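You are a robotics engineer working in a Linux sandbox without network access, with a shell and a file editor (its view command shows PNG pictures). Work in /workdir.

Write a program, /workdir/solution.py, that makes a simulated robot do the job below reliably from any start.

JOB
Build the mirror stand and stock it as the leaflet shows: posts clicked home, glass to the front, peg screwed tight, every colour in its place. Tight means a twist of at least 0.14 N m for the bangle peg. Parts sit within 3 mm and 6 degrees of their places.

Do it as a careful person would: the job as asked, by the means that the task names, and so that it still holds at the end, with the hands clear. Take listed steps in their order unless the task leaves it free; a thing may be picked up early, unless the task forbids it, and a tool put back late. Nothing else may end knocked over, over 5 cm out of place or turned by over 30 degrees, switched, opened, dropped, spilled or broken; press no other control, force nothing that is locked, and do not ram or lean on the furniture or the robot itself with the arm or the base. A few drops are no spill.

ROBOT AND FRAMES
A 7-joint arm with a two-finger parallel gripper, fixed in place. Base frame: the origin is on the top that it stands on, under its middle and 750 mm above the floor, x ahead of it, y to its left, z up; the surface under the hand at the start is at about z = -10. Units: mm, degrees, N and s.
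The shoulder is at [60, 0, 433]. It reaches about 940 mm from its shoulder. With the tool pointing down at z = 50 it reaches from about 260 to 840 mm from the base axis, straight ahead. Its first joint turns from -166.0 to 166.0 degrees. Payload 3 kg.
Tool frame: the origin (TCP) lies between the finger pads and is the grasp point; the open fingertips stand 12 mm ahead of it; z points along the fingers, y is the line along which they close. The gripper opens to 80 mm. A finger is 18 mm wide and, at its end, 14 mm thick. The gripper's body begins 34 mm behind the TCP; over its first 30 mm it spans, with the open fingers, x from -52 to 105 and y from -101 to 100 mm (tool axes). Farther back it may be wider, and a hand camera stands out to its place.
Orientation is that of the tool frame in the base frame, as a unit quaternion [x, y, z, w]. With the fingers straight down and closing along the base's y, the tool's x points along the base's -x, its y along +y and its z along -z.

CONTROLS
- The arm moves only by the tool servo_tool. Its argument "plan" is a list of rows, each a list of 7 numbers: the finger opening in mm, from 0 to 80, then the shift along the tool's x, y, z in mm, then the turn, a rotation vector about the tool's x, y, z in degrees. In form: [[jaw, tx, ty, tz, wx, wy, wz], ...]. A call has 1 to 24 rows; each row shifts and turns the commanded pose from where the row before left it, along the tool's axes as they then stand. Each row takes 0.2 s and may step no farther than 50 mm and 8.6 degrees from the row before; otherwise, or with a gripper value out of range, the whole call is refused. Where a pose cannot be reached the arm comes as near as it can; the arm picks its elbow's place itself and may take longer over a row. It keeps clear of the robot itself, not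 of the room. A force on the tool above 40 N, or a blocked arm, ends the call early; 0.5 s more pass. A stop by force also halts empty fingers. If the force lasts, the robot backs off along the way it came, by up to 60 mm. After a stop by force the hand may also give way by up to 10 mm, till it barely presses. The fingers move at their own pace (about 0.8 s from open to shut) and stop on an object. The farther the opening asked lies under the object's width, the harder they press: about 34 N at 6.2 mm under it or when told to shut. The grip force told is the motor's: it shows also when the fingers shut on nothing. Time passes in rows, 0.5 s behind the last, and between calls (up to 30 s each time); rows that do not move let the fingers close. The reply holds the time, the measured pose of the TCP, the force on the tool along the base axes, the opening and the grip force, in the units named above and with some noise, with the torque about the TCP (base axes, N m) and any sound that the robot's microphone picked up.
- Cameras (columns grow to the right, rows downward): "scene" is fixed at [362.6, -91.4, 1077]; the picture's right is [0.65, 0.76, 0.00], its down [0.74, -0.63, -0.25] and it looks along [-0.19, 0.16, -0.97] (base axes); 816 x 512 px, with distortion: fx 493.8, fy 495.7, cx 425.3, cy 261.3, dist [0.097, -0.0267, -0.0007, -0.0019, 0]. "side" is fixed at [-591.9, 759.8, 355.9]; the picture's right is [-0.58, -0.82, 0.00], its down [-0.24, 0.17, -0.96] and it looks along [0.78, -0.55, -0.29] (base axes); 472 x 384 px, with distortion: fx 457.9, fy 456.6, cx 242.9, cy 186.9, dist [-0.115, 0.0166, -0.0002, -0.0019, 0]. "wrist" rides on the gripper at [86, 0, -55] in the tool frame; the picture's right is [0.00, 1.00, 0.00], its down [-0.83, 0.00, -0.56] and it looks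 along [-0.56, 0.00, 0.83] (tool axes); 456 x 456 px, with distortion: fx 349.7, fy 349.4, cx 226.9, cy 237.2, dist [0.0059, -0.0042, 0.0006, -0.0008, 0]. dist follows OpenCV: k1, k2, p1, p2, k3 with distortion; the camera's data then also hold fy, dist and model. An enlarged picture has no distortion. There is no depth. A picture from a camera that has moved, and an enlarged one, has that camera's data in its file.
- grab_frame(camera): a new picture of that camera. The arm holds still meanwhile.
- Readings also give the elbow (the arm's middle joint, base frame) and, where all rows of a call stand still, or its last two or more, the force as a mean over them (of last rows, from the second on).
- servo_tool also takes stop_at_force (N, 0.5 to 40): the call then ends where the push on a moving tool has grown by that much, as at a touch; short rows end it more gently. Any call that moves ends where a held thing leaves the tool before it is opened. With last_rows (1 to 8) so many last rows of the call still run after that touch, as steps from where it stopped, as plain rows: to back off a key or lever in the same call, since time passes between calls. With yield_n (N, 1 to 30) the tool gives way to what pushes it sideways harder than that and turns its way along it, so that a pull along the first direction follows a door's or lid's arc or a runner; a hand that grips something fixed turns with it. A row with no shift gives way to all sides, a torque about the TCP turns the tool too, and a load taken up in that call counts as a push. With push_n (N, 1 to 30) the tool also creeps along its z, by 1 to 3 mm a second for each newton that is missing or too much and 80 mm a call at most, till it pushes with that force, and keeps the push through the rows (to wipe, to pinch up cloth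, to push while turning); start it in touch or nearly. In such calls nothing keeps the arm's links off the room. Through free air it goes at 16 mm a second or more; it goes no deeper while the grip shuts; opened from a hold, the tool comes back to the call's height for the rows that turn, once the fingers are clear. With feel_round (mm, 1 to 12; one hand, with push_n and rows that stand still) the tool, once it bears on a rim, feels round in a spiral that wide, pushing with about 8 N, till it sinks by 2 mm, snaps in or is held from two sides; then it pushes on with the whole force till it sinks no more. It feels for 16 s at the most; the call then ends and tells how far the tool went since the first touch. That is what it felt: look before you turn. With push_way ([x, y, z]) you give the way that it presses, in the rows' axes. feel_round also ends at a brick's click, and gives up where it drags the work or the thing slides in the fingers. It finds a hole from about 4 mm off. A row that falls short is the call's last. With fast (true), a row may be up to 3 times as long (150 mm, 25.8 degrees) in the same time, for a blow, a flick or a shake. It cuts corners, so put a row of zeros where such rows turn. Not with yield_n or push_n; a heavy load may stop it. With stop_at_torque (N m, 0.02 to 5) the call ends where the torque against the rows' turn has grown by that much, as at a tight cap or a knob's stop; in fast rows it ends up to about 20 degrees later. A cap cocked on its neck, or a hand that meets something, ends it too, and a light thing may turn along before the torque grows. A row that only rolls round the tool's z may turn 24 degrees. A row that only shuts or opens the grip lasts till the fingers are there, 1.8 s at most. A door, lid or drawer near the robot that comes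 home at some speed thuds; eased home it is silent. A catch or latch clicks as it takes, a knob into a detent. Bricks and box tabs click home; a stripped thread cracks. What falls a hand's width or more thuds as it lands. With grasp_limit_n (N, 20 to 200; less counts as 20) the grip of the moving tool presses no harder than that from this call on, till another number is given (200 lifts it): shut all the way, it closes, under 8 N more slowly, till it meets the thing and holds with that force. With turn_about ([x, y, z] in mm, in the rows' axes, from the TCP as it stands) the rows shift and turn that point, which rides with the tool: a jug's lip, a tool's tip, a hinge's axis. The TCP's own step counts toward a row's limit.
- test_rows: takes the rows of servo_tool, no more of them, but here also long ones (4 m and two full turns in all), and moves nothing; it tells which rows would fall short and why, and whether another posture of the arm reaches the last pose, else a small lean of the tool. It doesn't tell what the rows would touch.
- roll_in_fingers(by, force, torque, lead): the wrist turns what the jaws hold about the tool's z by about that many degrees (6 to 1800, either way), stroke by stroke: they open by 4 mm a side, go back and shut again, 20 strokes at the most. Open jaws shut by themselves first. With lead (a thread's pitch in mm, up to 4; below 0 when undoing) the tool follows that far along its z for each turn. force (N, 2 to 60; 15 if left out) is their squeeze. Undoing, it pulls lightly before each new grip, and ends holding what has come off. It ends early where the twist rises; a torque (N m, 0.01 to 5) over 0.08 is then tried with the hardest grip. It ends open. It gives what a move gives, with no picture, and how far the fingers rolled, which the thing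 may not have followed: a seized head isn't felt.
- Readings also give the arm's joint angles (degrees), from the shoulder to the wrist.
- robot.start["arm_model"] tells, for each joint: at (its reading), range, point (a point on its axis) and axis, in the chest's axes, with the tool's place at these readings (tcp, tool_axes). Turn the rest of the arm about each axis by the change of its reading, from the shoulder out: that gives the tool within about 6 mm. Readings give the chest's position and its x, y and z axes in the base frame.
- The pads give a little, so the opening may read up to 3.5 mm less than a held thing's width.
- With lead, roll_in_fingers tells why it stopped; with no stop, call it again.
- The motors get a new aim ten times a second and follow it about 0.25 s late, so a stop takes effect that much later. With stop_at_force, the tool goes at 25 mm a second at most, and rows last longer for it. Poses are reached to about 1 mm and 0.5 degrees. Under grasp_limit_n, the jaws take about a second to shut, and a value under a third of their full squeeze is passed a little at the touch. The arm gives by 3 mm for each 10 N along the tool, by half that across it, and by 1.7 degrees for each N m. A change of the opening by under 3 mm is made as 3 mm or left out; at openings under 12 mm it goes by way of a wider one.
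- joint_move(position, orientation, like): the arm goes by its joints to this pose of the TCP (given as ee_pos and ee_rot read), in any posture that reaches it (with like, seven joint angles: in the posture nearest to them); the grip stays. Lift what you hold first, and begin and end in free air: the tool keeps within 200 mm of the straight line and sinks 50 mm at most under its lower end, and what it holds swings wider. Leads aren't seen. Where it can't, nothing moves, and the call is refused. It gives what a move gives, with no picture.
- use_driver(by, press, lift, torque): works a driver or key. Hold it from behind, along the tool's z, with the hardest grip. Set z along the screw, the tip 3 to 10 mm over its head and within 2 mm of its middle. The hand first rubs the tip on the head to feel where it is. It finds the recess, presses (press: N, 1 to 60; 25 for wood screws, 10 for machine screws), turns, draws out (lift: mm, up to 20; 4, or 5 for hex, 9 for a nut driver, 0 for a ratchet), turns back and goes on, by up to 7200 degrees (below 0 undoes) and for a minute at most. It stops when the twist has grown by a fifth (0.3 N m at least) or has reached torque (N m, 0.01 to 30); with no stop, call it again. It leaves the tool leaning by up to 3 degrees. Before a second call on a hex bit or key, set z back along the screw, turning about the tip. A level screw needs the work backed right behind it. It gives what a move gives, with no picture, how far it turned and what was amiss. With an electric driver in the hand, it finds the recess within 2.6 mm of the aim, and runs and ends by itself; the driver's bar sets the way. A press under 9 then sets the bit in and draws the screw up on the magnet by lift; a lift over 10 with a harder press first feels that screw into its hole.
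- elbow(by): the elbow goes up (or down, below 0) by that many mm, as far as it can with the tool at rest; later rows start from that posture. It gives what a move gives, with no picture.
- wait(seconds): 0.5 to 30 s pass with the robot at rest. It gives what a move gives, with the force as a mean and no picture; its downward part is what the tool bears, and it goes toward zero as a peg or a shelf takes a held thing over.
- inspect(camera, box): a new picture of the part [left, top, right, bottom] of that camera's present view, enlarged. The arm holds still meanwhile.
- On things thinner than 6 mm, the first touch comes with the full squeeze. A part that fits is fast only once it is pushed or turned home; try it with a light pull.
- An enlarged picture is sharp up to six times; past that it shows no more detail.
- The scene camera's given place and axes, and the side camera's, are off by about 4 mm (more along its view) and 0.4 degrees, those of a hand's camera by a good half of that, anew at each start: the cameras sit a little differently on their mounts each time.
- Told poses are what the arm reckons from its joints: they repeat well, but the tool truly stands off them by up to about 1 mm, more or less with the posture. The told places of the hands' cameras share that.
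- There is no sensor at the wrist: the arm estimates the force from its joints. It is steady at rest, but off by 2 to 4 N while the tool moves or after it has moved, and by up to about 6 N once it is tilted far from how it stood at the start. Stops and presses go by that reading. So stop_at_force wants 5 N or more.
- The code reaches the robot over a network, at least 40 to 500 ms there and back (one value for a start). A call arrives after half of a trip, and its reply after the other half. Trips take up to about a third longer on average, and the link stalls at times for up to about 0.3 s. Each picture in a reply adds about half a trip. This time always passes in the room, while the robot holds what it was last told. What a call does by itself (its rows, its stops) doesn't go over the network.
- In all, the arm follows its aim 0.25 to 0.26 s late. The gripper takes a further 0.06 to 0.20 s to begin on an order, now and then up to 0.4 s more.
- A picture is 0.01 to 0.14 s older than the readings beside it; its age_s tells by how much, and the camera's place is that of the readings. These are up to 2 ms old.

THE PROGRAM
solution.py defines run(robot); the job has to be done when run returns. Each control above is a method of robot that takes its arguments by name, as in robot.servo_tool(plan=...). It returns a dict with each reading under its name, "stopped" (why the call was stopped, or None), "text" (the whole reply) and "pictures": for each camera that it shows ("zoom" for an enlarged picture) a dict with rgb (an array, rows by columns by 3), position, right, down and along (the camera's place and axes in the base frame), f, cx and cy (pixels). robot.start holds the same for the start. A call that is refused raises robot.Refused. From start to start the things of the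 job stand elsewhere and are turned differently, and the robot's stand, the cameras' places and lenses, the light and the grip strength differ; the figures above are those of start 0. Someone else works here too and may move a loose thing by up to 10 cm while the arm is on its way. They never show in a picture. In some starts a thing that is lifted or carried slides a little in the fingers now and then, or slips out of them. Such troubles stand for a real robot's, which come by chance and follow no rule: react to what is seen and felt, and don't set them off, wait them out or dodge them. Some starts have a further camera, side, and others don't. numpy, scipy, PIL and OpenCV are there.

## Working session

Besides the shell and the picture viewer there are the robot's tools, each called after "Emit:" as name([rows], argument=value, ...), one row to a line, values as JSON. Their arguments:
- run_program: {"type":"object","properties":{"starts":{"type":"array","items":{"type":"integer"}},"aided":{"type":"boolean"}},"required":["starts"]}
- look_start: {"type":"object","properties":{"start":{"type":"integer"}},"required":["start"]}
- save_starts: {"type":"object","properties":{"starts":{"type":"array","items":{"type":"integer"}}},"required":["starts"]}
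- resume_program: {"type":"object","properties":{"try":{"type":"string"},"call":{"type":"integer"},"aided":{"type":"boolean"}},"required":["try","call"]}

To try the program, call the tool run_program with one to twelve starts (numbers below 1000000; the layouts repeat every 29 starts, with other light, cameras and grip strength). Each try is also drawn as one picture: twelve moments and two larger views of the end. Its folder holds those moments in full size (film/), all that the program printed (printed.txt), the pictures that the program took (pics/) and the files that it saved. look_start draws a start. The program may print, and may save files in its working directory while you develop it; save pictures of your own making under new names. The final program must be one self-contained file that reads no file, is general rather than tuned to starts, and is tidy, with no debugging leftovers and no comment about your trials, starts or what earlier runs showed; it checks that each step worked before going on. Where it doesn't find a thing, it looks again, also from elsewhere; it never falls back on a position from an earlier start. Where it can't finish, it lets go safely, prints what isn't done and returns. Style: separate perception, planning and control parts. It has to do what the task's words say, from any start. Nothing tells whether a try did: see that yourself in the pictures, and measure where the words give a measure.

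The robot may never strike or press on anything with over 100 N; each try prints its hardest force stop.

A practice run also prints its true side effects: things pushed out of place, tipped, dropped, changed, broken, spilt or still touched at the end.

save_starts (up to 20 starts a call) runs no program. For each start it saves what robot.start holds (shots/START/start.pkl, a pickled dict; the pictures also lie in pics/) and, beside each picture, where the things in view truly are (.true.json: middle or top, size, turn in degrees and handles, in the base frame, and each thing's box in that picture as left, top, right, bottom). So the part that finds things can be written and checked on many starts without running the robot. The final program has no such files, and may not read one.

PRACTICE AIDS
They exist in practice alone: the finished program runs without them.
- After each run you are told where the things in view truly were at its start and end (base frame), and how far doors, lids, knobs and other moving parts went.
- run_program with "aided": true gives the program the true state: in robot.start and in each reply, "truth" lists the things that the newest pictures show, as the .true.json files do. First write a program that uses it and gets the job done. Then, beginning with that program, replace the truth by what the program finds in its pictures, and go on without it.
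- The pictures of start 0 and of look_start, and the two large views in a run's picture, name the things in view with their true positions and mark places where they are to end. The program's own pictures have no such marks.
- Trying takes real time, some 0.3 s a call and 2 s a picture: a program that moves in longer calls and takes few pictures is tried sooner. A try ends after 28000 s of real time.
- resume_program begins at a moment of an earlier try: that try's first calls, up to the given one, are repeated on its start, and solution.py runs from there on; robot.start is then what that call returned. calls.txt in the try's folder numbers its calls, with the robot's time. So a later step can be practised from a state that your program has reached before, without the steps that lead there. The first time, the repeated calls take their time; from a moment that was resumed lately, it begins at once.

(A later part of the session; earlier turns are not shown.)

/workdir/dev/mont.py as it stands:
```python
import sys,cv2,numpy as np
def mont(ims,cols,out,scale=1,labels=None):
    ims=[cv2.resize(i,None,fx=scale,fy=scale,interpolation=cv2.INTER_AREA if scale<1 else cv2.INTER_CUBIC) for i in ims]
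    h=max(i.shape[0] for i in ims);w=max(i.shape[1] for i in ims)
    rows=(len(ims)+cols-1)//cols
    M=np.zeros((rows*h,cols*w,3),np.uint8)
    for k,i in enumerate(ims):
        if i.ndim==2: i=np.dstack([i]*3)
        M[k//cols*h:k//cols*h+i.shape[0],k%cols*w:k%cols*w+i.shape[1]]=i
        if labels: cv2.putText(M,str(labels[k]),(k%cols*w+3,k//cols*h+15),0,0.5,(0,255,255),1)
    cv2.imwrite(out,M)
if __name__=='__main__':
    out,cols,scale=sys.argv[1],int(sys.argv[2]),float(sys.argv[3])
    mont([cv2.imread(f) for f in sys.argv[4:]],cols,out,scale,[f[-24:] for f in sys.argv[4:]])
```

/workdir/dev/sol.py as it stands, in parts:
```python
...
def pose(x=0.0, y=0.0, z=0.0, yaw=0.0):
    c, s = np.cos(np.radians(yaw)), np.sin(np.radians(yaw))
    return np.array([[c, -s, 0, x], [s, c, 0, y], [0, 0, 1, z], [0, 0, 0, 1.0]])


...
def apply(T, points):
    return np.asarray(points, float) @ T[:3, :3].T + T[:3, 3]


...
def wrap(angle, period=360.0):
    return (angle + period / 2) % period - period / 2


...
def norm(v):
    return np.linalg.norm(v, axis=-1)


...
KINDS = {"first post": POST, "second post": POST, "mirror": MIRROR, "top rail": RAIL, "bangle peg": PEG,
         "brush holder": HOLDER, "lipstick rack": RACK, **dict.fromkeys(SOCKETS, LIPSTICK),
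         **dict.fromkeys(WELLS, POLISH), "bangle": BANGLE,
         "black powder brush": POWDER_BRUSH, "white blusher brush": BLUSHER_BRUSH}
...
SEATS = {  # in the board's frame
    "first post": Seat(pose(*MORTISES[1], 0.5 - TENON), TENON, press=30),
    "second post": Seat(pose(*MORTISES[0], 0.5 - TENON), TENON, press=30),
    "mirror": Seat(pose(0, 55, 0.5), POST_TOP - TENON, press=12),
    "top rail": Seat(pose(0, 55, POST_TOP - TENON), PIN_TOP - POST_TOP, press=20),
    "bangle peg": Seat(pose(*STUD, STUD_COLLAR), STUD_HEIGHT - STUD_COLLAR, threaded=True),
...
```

Emit:
run_program(starts=[349,350,351,352,353,354])

```text
start 349: the program ran to its end; ended at 1005 s after 673 calls; force stops 0; side effects: none; picture: runs/077_start349/film.png
truly, at the start (base frame, mm): mirror middle [41.0, 478.0, 63.0], turned -59.0 degrees; top rail middle [-117.0, 382.0, 15.0], turned -59.0 degrees; bangle middle [573.0, -45.0, 9.0], turned -115.0 degrees; lipstick rack middle [362.0, -98.0, 15.0], turned -48.0 degrees; brush holder middle [347.0, -201.0, 18.0], turned -54.0 degrees; red lipstick middle [446.0, -74.0, 37.0], turned 57.0 degrees; pink lipstick middle [368.0, -12.0, 37.0], turned -48.0 degrees; orange lipstick middle [462.0, -141.0, 37.0], turned 15.0 degrees; purple lipstick middle [435.0, 36.0, 37.0], turned 133.0 degrees; teal nail polish middle [419.0, -9.0, 34.0], turned -51.0 degrees; yellow nail polish middle [462.0, -27.0, 34.0], turned -48.0 degrees; black powder brush middle [515.0, -122.0, 13.0], turned -120.0 degrees; white blusher brush middle [507.0, 20.0, 63.0], turned -48.0 degrees; grooved post middle [-76.0, 478.0, 75.0], turned -59.0 degrees; grooved post middle [-45.0, 426.0, 75.0], turned -59.0 degrees; bangle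 peg middle [-8.0, 367.0, 27.0], turned 121.0 degrees
truly, at the end (base frame, mm): mirror middle [292.0, 266.0, 79.0], turned -47.0 degrees; top rail middle [292.0, 265.0, 148.0], turned 133.0 degrees; bangle middle [320.0, 119.0, 25.0], turned 168.0 degrees; lipstick rack middle [204.0, 227.0, 19.0], turned -47.0 degrees; brush holder middle [144.0, 311.0, 28.0], turned 133.0 degrees; red lipstick middle [170.0, 264.0, 45.0], turned 44.0 degrees; pink lipstick middle [193.0, 239.0, 45.0], turned -48.0 degrees; orange lipstick middle [215.0, 215.0, 45.0], turned -47.0 degrees; purple lipstick middle [238.0, 191.0, 45.0], turned 43.0 degrees; teal nail polish middle [259.0, 150.0, 38.0], turned -129.0 degrees; yellow nail polish middle [294.0, 182.0, 38.0], turned -67.0 degrees; black powder brush middle [159.0, 324.0, 71.0], turned 96.0 degrees; white blusher brush middle [130.0, 297.0, 71.0], turned -122.0 degrees; grooved post middle [232.0, 329.0, 79.0], turned -47.0 degrees; grooved post middle [352.0, 201.0, 79.0], turned -47.0 degrees; bangle peg middle [319.0, 119.0, 43.0], turned -148.0 degrees
Setback: the black powder brush has shifted
The mirror stand is built and stocked.

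start 350: the program ran to its end; ended at 1764 s after 901 calls; force stops 0; side effects: none; picture: runs/077_start350/film.png
truly, at the start (base frame, mm): mirror middle [367.0, 296.0, 59.0], turned -100.0 degrees; top rail middle [184.0, 327.0, 11.0], turned -100.0 degrees; bangle middle [370.0, -423.0, 5.0], turned -91.0 degrees; lipstick rack middle [195.0, -325.0, 11.0], turned -91.0 degrees; brush holder middle [215.0, -435.0, 20.0], turned -91.0 degrees; red lipstick middle [256.0, -356.0, 33.0], turned -91.0 degrees; pink lipstick middle [258.0, -266.0, 33.0], turned -91.0 degrees; orange lipstick middle [293.0, -435.0, 33.0], turned 150.0 degrees; purple lipstick middle [244.0, -310.0, 33.0], turned -169.0 degrees; teal nail polish middle [327.0, -273.0, 30.0], turned -41.0 degrees; yellow nail polish middle [316.0, -342.0, 30.0], turned -91.0 degrees; black powder brush middle [408.0, -245.0, 9.0], turned 75.0 degrees; white blusher brush middle [382.0, -338.0, 59.0], turned -91.0 degrees; grooved post middle [278.0, 372.0, 71.0], turned -100.0 degrees; grooved post middle [268.0, 313.0, 71.0], turned -100.0 degrees; bangle peg middle [250.0, 259.0, 17.0], turned -66.0 degrees
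truly, at the end (base frame, mm): mirror middle [395.0, -22.0, 75.0], turned -90.0 degrees; top rail middle [394.0, -22.0, 144.0], turned 90.0 degrees; bangle middle [314.0, -147.0, 21.0], turned 102.0 degrees; lipstick rack middle [304.0, 10.0, 15.0], turned 90.0 degrees; brush holder middle [319.0, 113.0, 24.0], turned 90.0 degrees; red lipstick middle [304.0, 60.0, 41.0], turned 0.0 degrees; pink lipstick middle [304.0, 27.0, 41.0], turned 180.0 degrees; orange lipstick middle [304.0, -6.0, 41.0], turned 180.0 degrees; purple lipstick middle [305.0, -39.0, 41.0], turned 89.0 degrees; teal nail polish middle [292.0, -83.0, 34.0], turned 48.0 degrees; yellow nail polish middle [339.0, -84.0, 34.0], turned -145.0 degrees; black powder brush middle [338.0, 113.0, 67.0], turned 142.0 degrees; white blusher brush middle [299.0, 114.0, 67.0], turned 41.0 degrees; grooved post middle [395.0, 66.0, 75.0], turned -90.0 degrees; grooved post middle [394.0, -110.0, 75.0], turned -90.0 degrees; bangle peg middle [314.0, -147.0, 39.0], turned 36.0 degrees
Setback: the bangle peg has shifted
Setback: the arm was stopped on its way
The lipstick rack has slipped out of the hand.
Setback: the arm was stopped on its way
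The bangle has slipped out of the hand.
Setback: the arm was stopped on its way
The black powder brush has slipped out of the hand.
The mirror stand is built and stocked.

start 351: the program ran to its end; ended at 1358 s after 751 calls; force stops 0; side effects: none; picture: runs/077_start351/film.png
truly, at the start (base frame, mm): mirror middle [49.0, 493.0, 59.0], turned -42.0 degrees; top rail middle [-74.0, 355.0, 11.0], turned -42.0 degrees; bangle middle [549.0, 5.0, 5.0], turned -144.0 degrees; lipstick rack middle [363.0, -59.0, 11.0], turned 135.0 degrees; brush holder middle [289.0, -138.0, 13.0], turned 67.0 degrees; red lipstick middle [450.0, -47.0, 33.0], turned 58.0 degrees; pink lipstick middle [368.0, 13.0, 33.0], turned -46.0 degrees; orange lipstick middle [498.0, -49.0, 33.0], turned -46.0 degrees; purple lipstick middle [441.0, 4.0, 33.0], turned 94.0 degrees; teal nail polish middle [422.0, 44.0, 30.0], turned -46.0 degrees; yellow nail polish middle [521.0, -85.0, 30.0], turned 46.0 degrees; black powder brush middle [469.0, 89.0, 58.0], turned -46.0 degrees; white blusher brush middle [507.0, 49.0, 58.0], turned -46.0 degrees; grooved post middle [-62.0, 458.0, 71.0], turned -42.0 degrees; grooved post middle [-17.0, 418.0, 71.0], turned -42.0 degrees; bangle peg middle [35.0, 372.0, 23.0], turned 138.0 degrees
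truly, at the end (base frame, mm): mirror middle [315.0, 275.0, 75.0], turned -46.0 degrees; top rail middle [315.0, 275.0, 144.0], turned 133.0 degrees; bangle middle [345.0, 129.0, 21.0], turned 154.0 degrees; lipstick rack middle [228.0, 235.0, 15.0], turned 134.0 degrees; brush holder middle [167.0, 319.0, 23.0], turned 133.0 degrees; red lipstick middle [194.0, 271.0, 41.0], turned 44.0 degrees; pink lipstick middle [217.0, 247.0, 41.0], turned -46.0 degrees; orange lipstick middle [240.0, 224.0, 41.0], turned -136.0 degrees; purple lipstick middle [263.0, 199.0, 41.0], turned 44.0 degrees; teal nail polish middle [284.0, 159.0, 34.0], turned 27.0 degrees; yellow nail polish middle [319.0, 192.0, 34.0], turned -45.0 degrees; black powder brush middle [182.0, 333.0, 66.0], turned -153.0 degrees; white blusher brush middle [152.0, 305.0, 66.0], turned 133.0 degrees; grooved post middle [255.0, 338.0, 75.0], turned -47.0 degrees; grooved post middle [376.0, 211.0, 75.0], turned -47.0 degrees; bangle peg middle [344.0, 129.0, 39.0], turned 47.0 degrees
The mirror stand is built and stocked.

start 352: the program ran to its end; ended at 1326 s after 756 calls; force stops 0; side effects: none; picture: runs/077_start352/film.png
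truly, at the start (base frame, mm): mirror middle [352.0, 209.0, 62.0], turned -87.0 degrees; bangle middle [412.0, -505.0, 8.0], turned -84.0 degrees; lipstick rack middle [115.0, -392.0, 8.0], turned -71.0 degrees; brush holder middle [251.0, -522.0, 22.0], turned -150.0 degrees; red lipstick middle [310.0, -522.0, 36.0], turned 48.0 degrees; pink lipstick middle [282.0, -362.0, 36.0], turned -84.0 degrees; orange lipstick middle [345.0, -491.0, 36.0], turned -84.0 degrees; purple lipstick middle [277.0, -413.0, 36.0], turned -19.0 degrees; teal nail polish middle [343.0, -371.0, 33.0], turned -84.0 degrees; yellow nail polish middle [349.0, -431.0, 33.0], turned -84.0 degrees; black powder brush middle [456.0, -320.0, 5.0], turned -164.0 degrees; white blusher brush middle [413.0, -419.0, 61.0], turned -84.0 degrees; grooved post middle [250.0, 264.0, 74.0], turned -87.0 degrees; grooved post middle [252.0, 205.0, 74.0], turned -87.0 degrees; bangle peg middle [256.0, 135.0, 26.0], turned 93.0 degrees; mirror leaflet middle [571.0, -92.0, 127.0], turned -85.0 degrees
truly, at the end (base frame, mm): mirror middle [392.0, -131.0, 78.0], turned -92.0 degrees; top rail middle [392.0, -130.0, 147.0], turned 88.0 degrees; bangle middle [309.0, -254.0, 24.0], turned -160.0 degrees; lipstick rack middle [302.0, -97.0, 18.0], turned 89.0 degrees; brush holder middle [318.0, 6.0, 26.0], turned 89.0 degrees; red lipstick middle [303.0, -47.0, 44.0], turned 179.0 degrees; pink lipstick middle [302.0, -80.0, 44.0], turned -91.0 degrees; orange lipstick middle [302.0, -113.0, 44.0], turned 179.0 degrees; purple lipstick middle [301.0, -146.0, 44.0], turned -91.0 degrees; teal nail polish middle [288.0, -190.0, 37.0], turned -55.0 degrees; yellow nail polish middle [335.0, -191.0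, 37.0], turned -146.0 degrees; black powder brush middle [337.0, 5.0, 69.0], turned -3.0 degrees; white blusher brush middle [297.0, 6.0, 69.0], turned 89.0 degrees; grooved post middle [394.0, -43.0, 78.0], turned -91.0 degrees; grooved post middle [389.0, -219.0, 78.0], turned 88.0 degrees; bangle peg middle [308.0, -254.0, 42.0], turned -34.0 degrees
The mirror stand is built and stocked.

start 353: the program ran to its end; ended at 1062 s after 693 calls; force stops 0; side effects: none; picture: runs/077_start353/film.png
truly, at the start (base frame, mm): mirror middle [826.0, 390.0, 64.0], turned -126.0 degrees; top rail middle [676.0, 498.0, 16.0], turned -126.0 degrees; bangle middle [329.0, -194.0, 10.0], turned -139.0 degrees; lipstick rack middle [286.0, 2.0, 16.0], turned -139.0 degrees; brush holder middle [224.0, -98.0, 25.0], turned -125.0 degrees; red lipstick middle [309.0, -140.0, 38.0], turned 25.0 degrees; pink lipstick middle [296.0, -77.0, 38.0], turned -74.0 degrees; orange lipstick middle [275.0, -153.0, 38.0], turned 131.0 degrees; purple lipstick middle [338.0, -35.0, 38.0], turned -139.0 degrees; teal nail polish middle [399.0, -61.0, 35.0], turned -139.0 degrees; yellow nail polish middle [354.0, -100.0, 35.0], turned -139.0 degrees; black powder brush middle [451.0, -132.0, 15.0], turned 134.0 degrees; white blusher brush middle [400.0, -146.0, 64.0], turned -139.0 degrees; grooved post middle [780.0, 497.0, 76.0], turned -126.0 degrees; grooved post middle [745.0, 449.0, 76.0], turned -126.0 degrees; bangle peg middle [715.0, 388.0, 22.0], turned -8.0 degrees
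truly, at the end (base frame, mm): mirror middle [598.0, 117.0, 80.0], turned -133.0 degrees; top rail middle [598.0, 116.0, 149.0], turned -133.0 degrees; bangle middle [453.0, 78.0, 26.0], turned -122.0 degrees; lipstick rack middle [553.0, 201.0, 20.0], turned -133.0 degrees; brush holder middle [632.0, 267.0, 29.0], turned -133.0 degrees; red lipstick middle [586.0, 238.0, 46.0], turned 137.0 degrees; pink lipstick middle [564.0, 213.0, 46.0], turned -44.0 degrees; orange lipstick middle [541.0, 189.0, 46.0], turned 48.0 degrees; purple lipstick middle [519.0, 165.0, 46.0], turned 137.0 degrees; teal nail polish middle [480.0, 140.0, 39.0], turned 76.0 degrees; yellow nail polish middle [515.0, 107.0, 39.0], turned -77.0 degrees; black powder brush middle [647.0, 253.0, 72.0], turned -112.0 degrees; white blusher brush middle [618.0, 280.0, 72.0], turned -147.0 degrees; grooved post middle [538.0, 52.0, 80.0], turned -132.0 degrees; grooved post middle [657.0, 181.0, 80.0], turned -132.0 degrees; bangle peg middle [454.0, 79.0, 44.0], turned 81.0 degrees
Setback: the top rail has shifted
Setback: the red lipstick has shifted
The mirror stand is built and stocked.

start 354: the program ran to its end; ended at 1213 s after 653 calls; force stops 0; side effects: none; picture: runs/077_start354/film.png
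truly, at the start (base frame, mm): mirror middle [794.0, 307.0, 62.0], turned -136.0 degrees; top rail middle [512.0, 406.0, 0.0], turned -58.0 degrees; bangle middle [318.0, -197.0, 8.0], turned -137.0 degrees; lipstick rack middle [269.0, -3.0, 14.0], turned -137.0 degrees; brush holder middle [202.0, -93.0, 22.0], turned -137.0 degrees; red lipstick middle [288.0, -69.0, 36.0], turned -137.0 degrees; pink lipstick middle [355.0, -8.0, 36.0], turned -137.0 degrees; orange lipstick middle [252.0, -141.0, 36.0], turned 170.0 degrees; purple lipstick middle [322.0, -38.0, 36.0], turned -137.0 degrees; teal nail polish middle [384.0, -62.0, 33.0], turned -137.0 degrees; yellow nail polish middle [332.0, -83.0, 33.0], turned 38.0 degrees; black powder brush middle [442.0, -292.0, 6.0], turned -92.0 degrees; white blusher brush middle [388.0, -147.0, 61.0], turned -137.0 degrees; grooved post middle [768.0, 421.0, 74.0], turned -136.0 degrees; grooved post middle [725.0, 379.0, 74.0], turned -136.0 degrees; bangle peg middle [675.0, 330.0, 26.0], turned 44.0 degrees
truly, at the end (base frame, mm): mirror middle [581.0, 92.0, 78.0], turned -133.0 degrees; top rail middle [580.0, 92.0, 147.0], turned -132.0 degrees; bangle middle [437.0, 53.0, 24.0], turned -120.0 degrees; lipstick rack middle [535.0, 176.0, 18.0], turned -132.0 degrees; brush holder middle [614.0, 243.0, 26.0], turned 48.0 degrees; red lipstick middle [568.0, 213.0, 44.0], turned -42.0 degrees; pink lipstick middle [546.0, 188.0, 44.0], turned -42.0 degrees; orange lipstick middle [524.0, 164.0, 44.0], turned -42.0 degrees; purple lipstick middle [501.0, 140.0, 44.0], turned 138.0 degrees; teal nail polish middle [463.0, 115.0, 37.0], turned 164.0 degrees; yellow nail polish middle [498.0, 83.0, 37.0],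 turned -166.0 degrees; black powder brush middle [629.0, 229.0, 69.0], turned -20.0 degrees; white blusher brush middle [599.0, 256.0, 69.0], turned -57.0 degrees; grooved post middle [639.0, 157.0, 78.0], turned -133.0 degrees; grooved post middle [521.0, 27.0, 78.0], turned -132.0 degrees; bangle peg middle [437.0, 53.0, 42.0], turned -129.0 degrees
Setback: the top rail is not where it was
The mirror stand is built and stocked.
```

Emit:
run_program(starts=[365,367,369,371,373])

```text
start 365: the program ran to its end; ended at 1260 s after 709 calls; force stops 0; side effects: none; picture: runs/078_start365/film.png
truly, at the start (base frame, mm): mirror middle [25.0, 542.0, 64.0], turned -39.0 degrees; top rail middle [-91.0, 398.0, 16.0], turned -39.0 degrees; bangle middle [488.0, -37.0, 10.0], turned -53.0 degrees; lipstick rack middle [289.0, -67.0, 16.0], turned -53.0 degrees; brush holder middle [202.0, -134.0, 18.0], turned 5.0 degrees; red lipstick middle [357.0, -54.0, 38.0], turned -53.0 degrees; pink lipstick middle [388.0, 69.0, 38.0], turned 142.0 degrees; orange lipstick middle [406.0, -132.0, 38.0], turned 114.0 degrees; purple lipstick middle [307.0, -24.0, 38.0], turned -50.0 degrees; teal nail polish middle [410.0, -49.0, 35.0], turned -62.0 degrees; yellow nail polish middle [442.0, -110.0, 35.0], turned -145.0 degrees; black powder brush middle [626.0, 52.0, 7.0], turned -140.0 degrees; white blusher brush middle [444.0, 37.0, 63.0], turned -53.0 degrees; grooved post middle [-84.0, 502.0, 76.0], turned -39.0 degrees; grooved post middle [-38.0, 464.0, 76.0], turned -39.0 degrees; bangle peg middle [17.0, 420.0, 28.0], turned 141.0 degrees
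truly, at the end (base frame, mm): mirror middle [279.0, 260.0, 80.0], turned -59.0 degrees; top rail middle [279.0, 259.0, 149.0], turned 120.0 degrees; bangle middle [274.0, 110.0, 26.0], turned -127.0 degrees; lipstick rack middle [185.0, 241.0, 20.0], turned 121.0 degrees; brush holder middle [144.0, 336.0, 28.0], turned 121.0 degrees; red lipstick middle [160.0, 283.0, 46.0], turned 31.0 degrees; pink lipstick middle [176.0, 255.0, 46.0], turned 30.0 degrees; orange lipstick middle [193.0, 226.0, 46.0], turned 121.0 degrees; purple lipstick middle [210.0, 198.0, 46.0], turned 31.0 degrees; teal nail polish middle [222.0, 153.0, 39.0], turned -109.0 degrees; yellow nail polish middle [263.0, 178.0, 39.0], turned 125.0 degrees; black powder brush middle [162.0, 346.0, 71.0], turned 86.0 degrees; white blusher brush middle [127.0, 326.0, 71.0], turned 151.0 degrees; grooved post middle [324.0, 184.0, 80.0], turned -60.0 degrees; grooved post middle [234.0, 335.0, 80.0], turned -60.0 degrees; bangle peg middle [274.0, 111.0, 44.0], turned 142.0 degrees
The mirror stand is built and stocked.

start 367: the program ran to its end; ended at 1109 s after 653 calls; force stops 0; side effects: none; picture: runs/078_start367/film.png
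truly, at the start (base frame, mm): mirror middle [54.0, 506.0, 63.0], turned -50.0 degrees; top rail middle [-87.0, 387.0, 15.0], turned -50.0 degrees; bangle middle [536.0, -12.0, 9.0], turned -118.0 degrees; lipstick rack middle [220.0, -148.0, 9.0], turned 141.0 degrees; brush holder middle [438.0, -153.0, 24.0], turned -46.0 degrees; red lipstick middle [437.0, -86.0, 37.0], turned -151.0 degrees; pink lipstick middle [425.0, 38.0, 37.0], turned -108.0 degrees; orange lipstick middle [494.0, -80.0, 37.0], turned -168.0 degrees; purple lipstick middle [380.0, -35.0, 37.0], turned -46.0 degrees; teal nail polish middle [392.0, 8.0, 34.0], turned -57.0 degrees; yellow nail polish middle [426.0, -24.0, 34.0], turned 54.0 degrees; black powder brush middle [454.0, 119.0, 12.0], turned -77.0 degrees; white blusher brush middle [487.0, 34.0, 63.0], turned -46.0 degrees; grooved post middle [-61.0, 487.0, 75.0], turned -50.0 degrees; grooved post middle [-22.0, 442.0, 75.0], turned -50.0 degrees; bangle peg middle [23.0, 388.0, 27.0], turned 130.0 degrees
truly, at the end (base frame, mm): mirror middle [293.0, 257.0, 79.0], turned -46.0 degrees; top rail middle [294.0, 257.0, 148.0], turned 134.0 degrees; bangle middle [325.0, 110.0, 25.0], turned -180.0 degrees; lipstick rack middle [207.0, 217.0, 19.0], turned 134.0 degrees; brush holder middle [145.0, 300.0, 28.0], turned 134.0 degrees; red lipstick middle [173.0, 253.0, 45.0], turned -136.0 degrees; pink lipstick middle [195.0, 229.0, 45.0], turned 134.0 degrees; orange lipstick middle [218.0, 205.0, 45.0], turned 134.0 degrees; purple lipstick middle [242.0, 182.0, 45.0], turned -46.0 degrees; teal nail polish middle [263.0, 141.0, 38.0], turned -135.0 degrees; yellow nail polish middle [298.0, 174.0, 38.0], turned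 9.0 degrees; black powder brush middle [160.0, 314.0, 71.0], turned 55.0 degrees; white blusher brush middle [131.0, 286.0, 71.0], turned 78.0 degrees; grooved post middle [233.0, 320.0, 79.0], turned -46.0 degrees; grooved post middle [355.0, 194.0, 79.0], turned -46.0 degrees; bangle peg middle [323.0, 111.0, 43.0], turned 7.0 degrees
The mirror stand is built and stocked.

start 369: the program ran to its end; ended at 1121 s after 666 calls; force stops 0; side effects: none; picture: runs/078_start369/film.png
truly, at the start (base frame, mm): mirror middle [349.0, 288.0, 66.0], turned -64.0 degrees; top rail middle [183.0, 207.0, 18.0], turned -64.0 degrees; bangle middle [437.0, -482.0, 12.0], turned -25.0 degrees; lipstick rack middle [233.0, -444.0, 18.0], turned -79.0 degrees; brush holder middle [87.0, -392.0, 20.0], turned 8.0 degrees; red lipstick middle [310.0, -462.0, 40.0], turned -85.0 degrees; pink lipstick middle [314.0, -505.0, 40.0], turned -6.0 degrees; orange lipstick middle [365.0, -489.0, 40.0], turned 167.0 degrees; purple lipstick middle [291.0, -418.0, 40.0], turned -79.0 degrees; teal nail polish middle [344.0, -377.0, 37.0], turned -79.0 degrees; yellow nail polish middle [355.0, -436.0, 37.0], turned -79.0 degrees; black powder brush middle [408.0, -366.0, 65.0], turned -79.0 degrees; white blusher brush middle [418.0, -420.0, 65.0], turned -79.0 degrees; grooved post middle [233.0, 298.0, 78.0], turned -64.0 degrees; grooved post middle [260.0, 244.0, 78.0], turned -64.0 degrees; bangle peg middle [291.0, 181.0, 30.0], turned 116.0 degrees
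truly, at the end (base frame, mm): mirror middle [416.0, -98.0, 82.0], turned -88.0 degrees; top rail middle [416.0, -98.0, 151.0], turned 92.0 degrees; bangle middle [342.0, -229.0, 28.0], turned -38.0 degrees; lipstick rack middle [325.0, -71.0, 22.0], turned -88.0 degrees; brush holder middle [334.0, 33.0, 30.0], turned 92.0 degrees; red lipstick middle [323.0, -22.0, 48.0], turned 2.0 degrees; pink lipstick middle [324.0, -55.0, 48.0], turned 93.0 degrees; orange lipstick middle [326.0, -88.0, 48.0], turned 91.0 degrees; purple lipstick middle [327.0, -120.0, 48.0], turned -88.0 degrees; teal nail polish middle [316.0, -165.0, 41.0], turned -20.0 degrees; yellow nail polish middle [364.0, -163.0, 41.0], turned -137.0 degrees; black powder brush middle [354.0, 34.0, 73.0], turned 76.0 degrees; white blusher brush middle [313.0, 33.0, 73.0], turned 77.0 degrees; grooved post middle [413.0, -11.0, 82.0], turned -87.0 degrees; grooved post middle [420.0, -187.0, 82.0], turned 92.0 degrees; bangle peg middle [342.0, -227.0, 46.0], turned 62.0 degrees
Setback: the arm was stopped on its way
The black powder brush has slipped out of the hand.
The mirror stand is built and stocked.

start 371: the program ran to its end; ended at 1208 s after 652 calls; force stops 0; side effects: none; picture: runs/078_start371/film.png
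truly, at the start (base frame, mm): mirror middle [388.0, 46.0, 66.0], turned -96.0 degrees; top rail middle [204.0, 64.0, 18.0], turned -96.0 degrees; bangle middle [447.0, -687.0, 12.0], turned -89.0 degrees; lipstick rack middle [269.0, -594.0, 18.0], turned -89.0 degrees; brush holder middle [292.0, -704.0, 27.0], turned -89.0 degrees; red lipstick middle [330.0, -650.0, 40.0], turned -57.0 degrees; pink lipstick middle [330.0, -534.0, 40.0], turned -89.0 degrees; orange lipstick middle [372.0, -692.0, 40.0], turned 170.0 degrees; purple lipstick middle [331.0, -578.0, 40.0], turned -89.0 degrees; teal nail polish middle [390.0, -548.0, 37.0], turned -89.0 degrees; yellow nail polish middle [391.0, -608.0, 37.0], turned -89.0 degrees; black powder brush middle [455.0, -547.0, 66.0], turned -89.0 degrees; white blusher brush middle [456.0, -602.0, 66.0], turned -89.0 degrees; grooved post middle [294.0, 115.0, 78.0], turned -96.0 degrees; grooved post middle [288.0, 55.0, 78.0], turned -96.0 degrees; bangle peg middle [282.0, -14.0, 30.0], turned 84.0 degrees
truly, at the end (base frame, mm): mirror middle [416.0, -282.0, 82.0], turned -86.0 degrees; top rail middle [416.0, -283.0, 151.0], turned 94.0 degrees; bangle middle [346.0, -414.0, 28.0], turned 81.0 degrees; lipstick rack middle [324.0, -258.0, 22.0], turned -86.0 degrees; brush holder middle [329.0, -155.0, 31.0], turned -86.0 degrees; red lipstick middle [320.0, -209.0, 48.0], turned 5.0 degrees; pink lipstick middle [322.0, -242.0, 48.0], turned -86.0 degrees; orange lipstick middle [325.0, -275.0, 48.0], turned 94.0 degrees; purple lipstick middle [327.0, -308.0, 48.0], turned -86.0 degrees; teal nail polish middle [319.0, -352.0, 41.0], turned -9.0 degrees; yellow nail polish middle [366.0, -349.0, 41.0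], turned -87.0 degrees; black powder brush middle [349.0, -154.0, 74.0], turned 154.0 degrees; white blusher brush middle [309.0, -156.0, 74.0], turned 124.0 degrees; grooved post middle [423.0, -371.0, 82.0], turned 94.0 degrees; grooved post middle [410.0, -195.0, 82.0], turned -85.0 degrees; bangle peg middle [346.0, -414.0, 46.0], turned -89.0 degrees
The mirror stand is built and stocked.

start 373: the program ran to its end; ended at 1145 s after 714 calls; force stops 0; side effects: none; picture: runs/078_start373/film.png
truly, at the start (base frame, mm): mirror middle [9.0, 492.0, 59.0], turned -46.0 degrees; top rail middle [-124.0, 365.0, 11.0], turned -46.0 degrees; bangle middle [547.0, 41.0, 5.0], turned -39.0 degrees; lipstick rack middle [297.0, -188.0, 5.0], turned 152.0 degrees; brush holder middle [461.0, -89.0, 20.0], turned -39.0 degrees; red lipstick middle [424.0, -7.0, 33.0], turned -39.0 degrees; pink lipstick middle [359.0, 68.0, 33.0], turned -55.0 degrees; orange lipstick middle [514.0, -38.0, 33.0], turned -169.0 degrees; purple lipstick middle [390.0, 21.0, 33.0], turned -39.0 degrees; teal nail polish middle [416.0, 120.0, 30.0], turned -141.0 degrees; yellow nail polish middle [456.0, 33.0, 30.0], turned 94.0 degrees; black powder brush middle [463.0, 207.0, 3.0], turned -83.0 degrees; white blusher brush middle [488.0, 102.0, 59.0], turned -39.0 degrees; grooved post middle [-104.0, 467.0, 72.0], turned -46.0 degrees; grooved post middle [-63.0, 423.0, 72.0], turned -46.0 degrees; bangle peg middle [6.0, 382.0, 17.0], turned 90.0 degrees
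truly, at the end (base frame, mm): mirror middle [269.0, 289.0, 75.0], turned -47.0 degrees; top rail middle [269.0, 289.0, 145.0], turned 133.0 degrees; bangle middle [297.0, 143.0, 21.0], turned -116.0 degrees; lipstick rack middle [181.0, 251.0, 15.0], turned -47.0 degrees; brush holder middle [121.0, 335.0, 24.0], turned 133.0 degrees; red lipstick middle [147.0, 287.0, 41.0], turned 43.0 degrees; pink lipstick middle [170.0, 263.0, 41.0], turned 133.0 degrees; orange lipstick middle [193.0, 239.0, 41.0], turned -137.0 degrees; purple lipstick middle [215.0, 215.0, 41.0], turned -47.0 degrees; teal nail polish middle [236.0, 174.0, 34.0], turned 126.0 degrees; yellow nail polish middle [270.0, 206.0, 34.0], turned 32.0 degrees; black powder brush middle [135.0, 349.0, 67.0], turned 32.0 degrees; white blusher brush middle [106.0, 321.0, 67.0], turned 89.0 degrees; grooved post middle [209.0, 353.0, 76.0], turned -47.0 degrees; grooved post middle [329.0, 225.0, 76.0], turned -46.0 degrees; bangle peg middle [296.0, 143.0, 40.0], turned -79.0 degrees
Setback: the bangle peg has shifted
The mirror stand is built and stocked.
```

```bash
cd /workdir/dev && cmp ../solution.py final_075.py && cat > endcheck.py <<'EOF'
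from sol import *
import glob
from mont import mont
N="mirror,top rail,bangle,lipstick rack,brush holder,red lipstick,pink lipstick,orange lipstick,purple lipstick,teal nail polish,yellow nail polish,black powder brush,white blusher brush,first post,second post,bangle peg".split(',')
E={348:"295 253 80 -51;295 252 149 129;311 106 26 0;205 222 20 -51;151 311 28 129;174 260 46 38;194 234 46 -51;215 209 46 -51;236 183 46 -141;254 140 39 0;291 170 39 0;167 324 71 0;135 299 71 0;240 322 80 -52;350 185 80 -52;311 106 44 0",
349:"292 266 79 -47;292 265 148 133;320 119 25 0;204 227 19 -47;144 311 28 133;170 264 45 44;193 239 45 -48;215 215 45 -47;238 191 45 43;259 150 38 0;294 182 38 0;159 324 71 0;130 297 71 0;232 329 79 -47;352 201 79 -47;319 119 43 0",
350:"395 -22 75 -90;394 -22 144 90;314 -147 21 0;304 10 15 90;319 113 24 90;304 60 41 0;304 27 41 180;304 -6 41 180;305 -39 41 89;292 -83 34 0;339 -84 34 0;338 113 67 0;299 114 67 0;395 66 75 -90;394 -110 75 -90;314 -147 39 0",
351:"315 275 75 -46;315 275 144 133;345 129 21 0;228 235 15 134;167 319 23 133;194 271 41 44;217 247 41 -46;240 224 41 -136;263 199 41 44;284 159 34 0;319 192 34 0;182 333 66 0;152 305 66 0;255 338 75 -47;376 211 75 -47;344 129 39 0",
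352:"392 -131 78 -92;392 -130 147 88;309 -254 24 0;302 -97 18 89;318 6 26 89;303 -47 44 179;302 -80 44 -91;302 -113 44 179;301 -146 44 -91;288 -190 37 0;335 -191 37 0;337 5 69 0;297 6 69 0;394 -43 78 -91;389 -219 78 88;308 -254 42 0",
353:"598 117 80 -133;598 116 149 -133;453 78 26 0;553 201 20 -133;632 267 29 -133;586 238 46 137;564 213 46 -44;541 189 46 48;519 165 46 137;480 140 39 0;515 107 39 0;647 253 72 0;618 280 72 0;538 52 80 -132;657 181 80 -132;454 79 44 0",
354:"581 92 78 -133;580 92 147 -132;437 53 24 0;535 176 18 -132;614 243 26 48;568 213 44 -42;546 188 44 -42;524 164 44 -42;501 140 44 138;463 115 37 0;498 83 37 0;629 229 69 0;599 256 69 0;639 157 78 -133;521 27 78 -132;437 53 42 0",
365:"279 260 80 -59;279 259 149 120;274 110 26 0;185 241 20 121;144 336 28 121;160 283 46 31;176 255 46 30;193 226 46 121;210 198 46 31;222 153 39 0;263 178 39 0;162 346 71 0;127 326 71 0;324 184 80 -60;234 335 80 -60;274 111 44 0",
367:"293 257 79 -46;294 257 148 134;325 110 25 0;207 217 19 134;145 300 28 134;173 253 45 -136;195 229 45 134;218 205 45 134;242 182 45 -46;263 141 38 0;298 174 38 0;160 314 71 0;131 286 71 0;233 320 79 -46;355 194 79 -46;323 111 43 0",
369:"416 -98 82 -88;416 -98 151 92;342 -229 28 0;325 -71 22 -88;334 33 30 92;323 -22 48 2;324 -55 48 93;326 -88 48 91;327 -120 48 -88;316 -165 41 0;364 -163 41 0;354 34 73 0;313 33 73 0;413 -11 82 -87;420 -187 82 92;342 -227 46 0",
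371:"416 -282 82 -86;416 -283 151 94;346 -414 28 0;324 -258 22 -86;329 -155 31 -86;320 -209 48 5;322 -242 48 -86;325 -275 48 94;327 -308 48 -86;319 -352 41 0;366 -349 41 0;349 -154 74 0;309 -156 74 0;423 -371 82 94;410 -195 82 -85;346 -414 46 0",
373:"269 289 75 -47;269 289 145 133;297 143 21 0;181 251 15 -47;121 335 24 133;147 287 41 43;170 263 41 133;193 239 41 -137;215 215 41 -47;236 174 34 0;270 206 34 0;135 349 67 0;106 321 67 0;209 353 76 -47;329 225 76 -46;296 143 40 0"}
M=np.array([apply(SEATS[n].T,KINDS[n].middle) for n in N]);ims=[]
for s,t in E.items():
    A=np.array([r.split() for r in t.split(';')],float)
    if norm(A[13,:2]-A[15,:2])>norm(A[14,:2]-A[15,:2]): A[[13,14]]=A[[14,13]]
    P=A[:,:3];u,v=(x[:,0]-x[:,0].mean()+1j*(x[:,1]-x[:,1].mean()) for x in (M,P));yaw=np.degrees(np.angle((v*u.conj()).sum()))
    e=norm(apply(pose(*P.mean(0),yaw)@pose(*-M.mean(0)),M)-P)
    a=[abs(wrap(y-yaw,KINDS[n].turns.step)) for n,y in zip(N,A[:,3]) if not KINDS[n].round]
    print(s,f'worst {e.max():.1f} mm ({N[e.argmax()]}), worst turn {max(a):.1f} deg')
    im=cv2.imread(glob.glob(f'../runs/07[678]_start{s}/film.png')[0]);ims.append(im[600:1000,760:1160])
mont(ims,4,'v/m.png',0.9,list(E))
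EOF
python3 endcheck.py
```

```text
348 worst 1.2 mm (black powder brush), worst turn 0.6 deg
349 worst 1.3 mm (bangle), worst turn 1.1 deg
350 worst 1.0 mm (white blusher brush), worst turn 0.7 deg
351 worst 1.2 mm (bangle), worst turn 0.8 deg
352 worst 1.0 mm (bangle), worst turn 0.7 deg
353 worst 1.2 mm (white blusher brush), worst turn 1.3 deg
354 worst 1.1 mm (black powder brush), worst turn 0.7 deg
365 worst 1.3 mm (bangle), worst turn 0.7 deg
367 worst 2.1 mm (bangle), worst turn 0.1 deg
369 worst 2.1 mm (bangle), worst turn 1.5 deg
371 worst 1.2 mm (teal nail polish), worst turn 0.5 deg
373 worst 1.3 mm (yellow nail polish), worst turn 0.9 deg
```

View /workdir/dev/v/m.png

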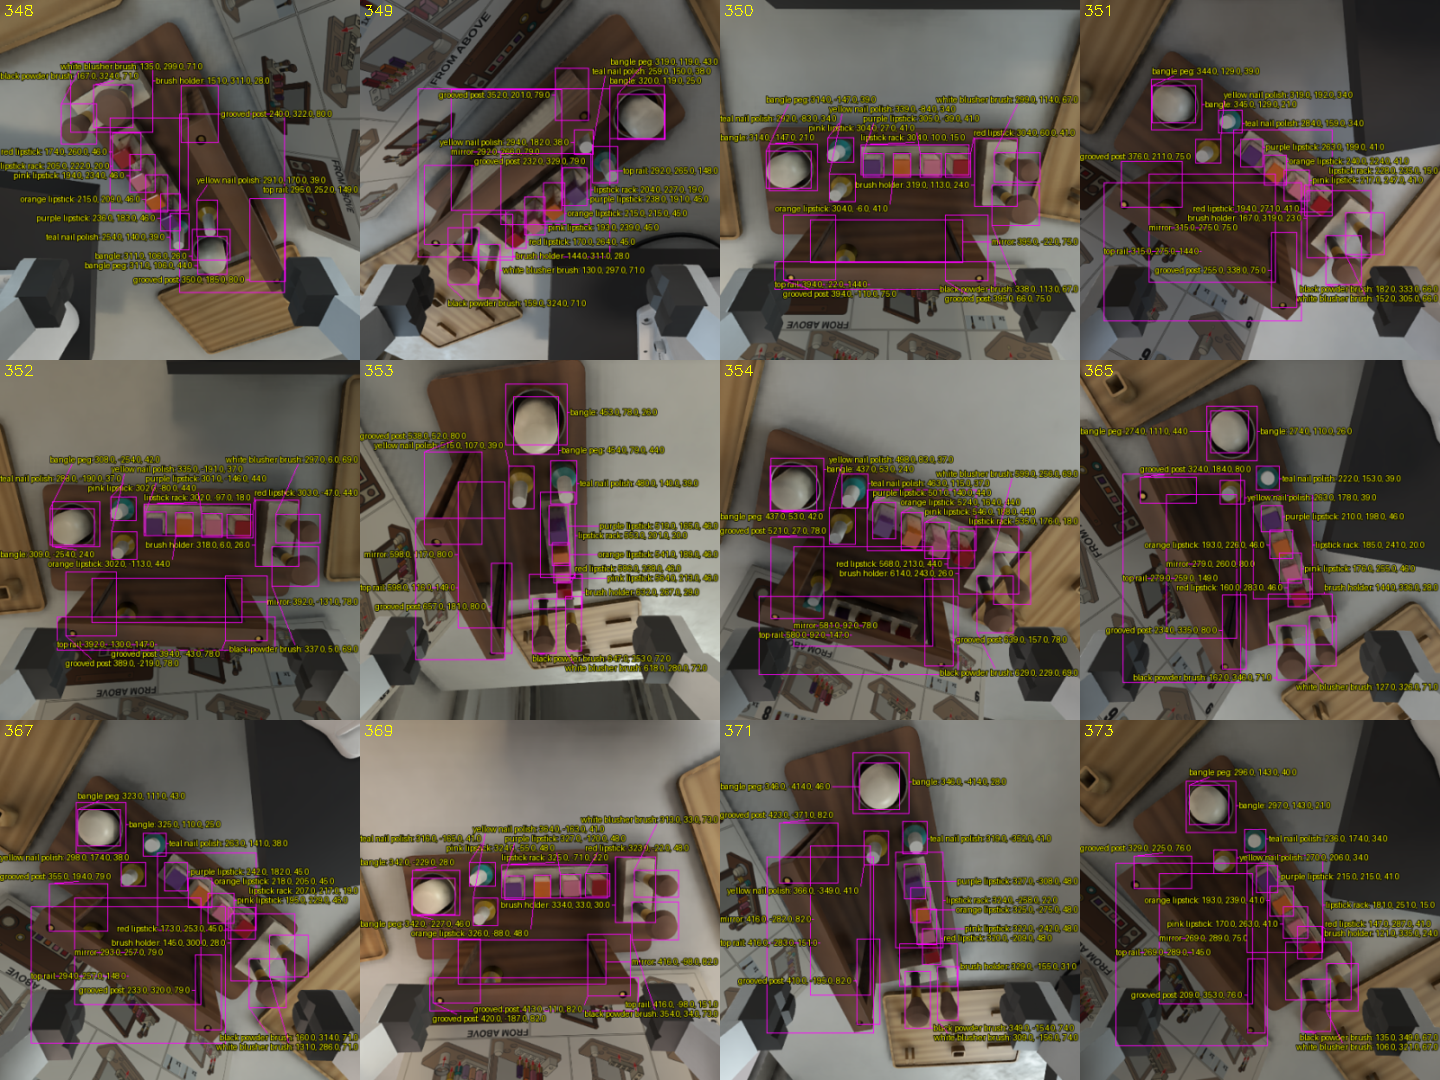

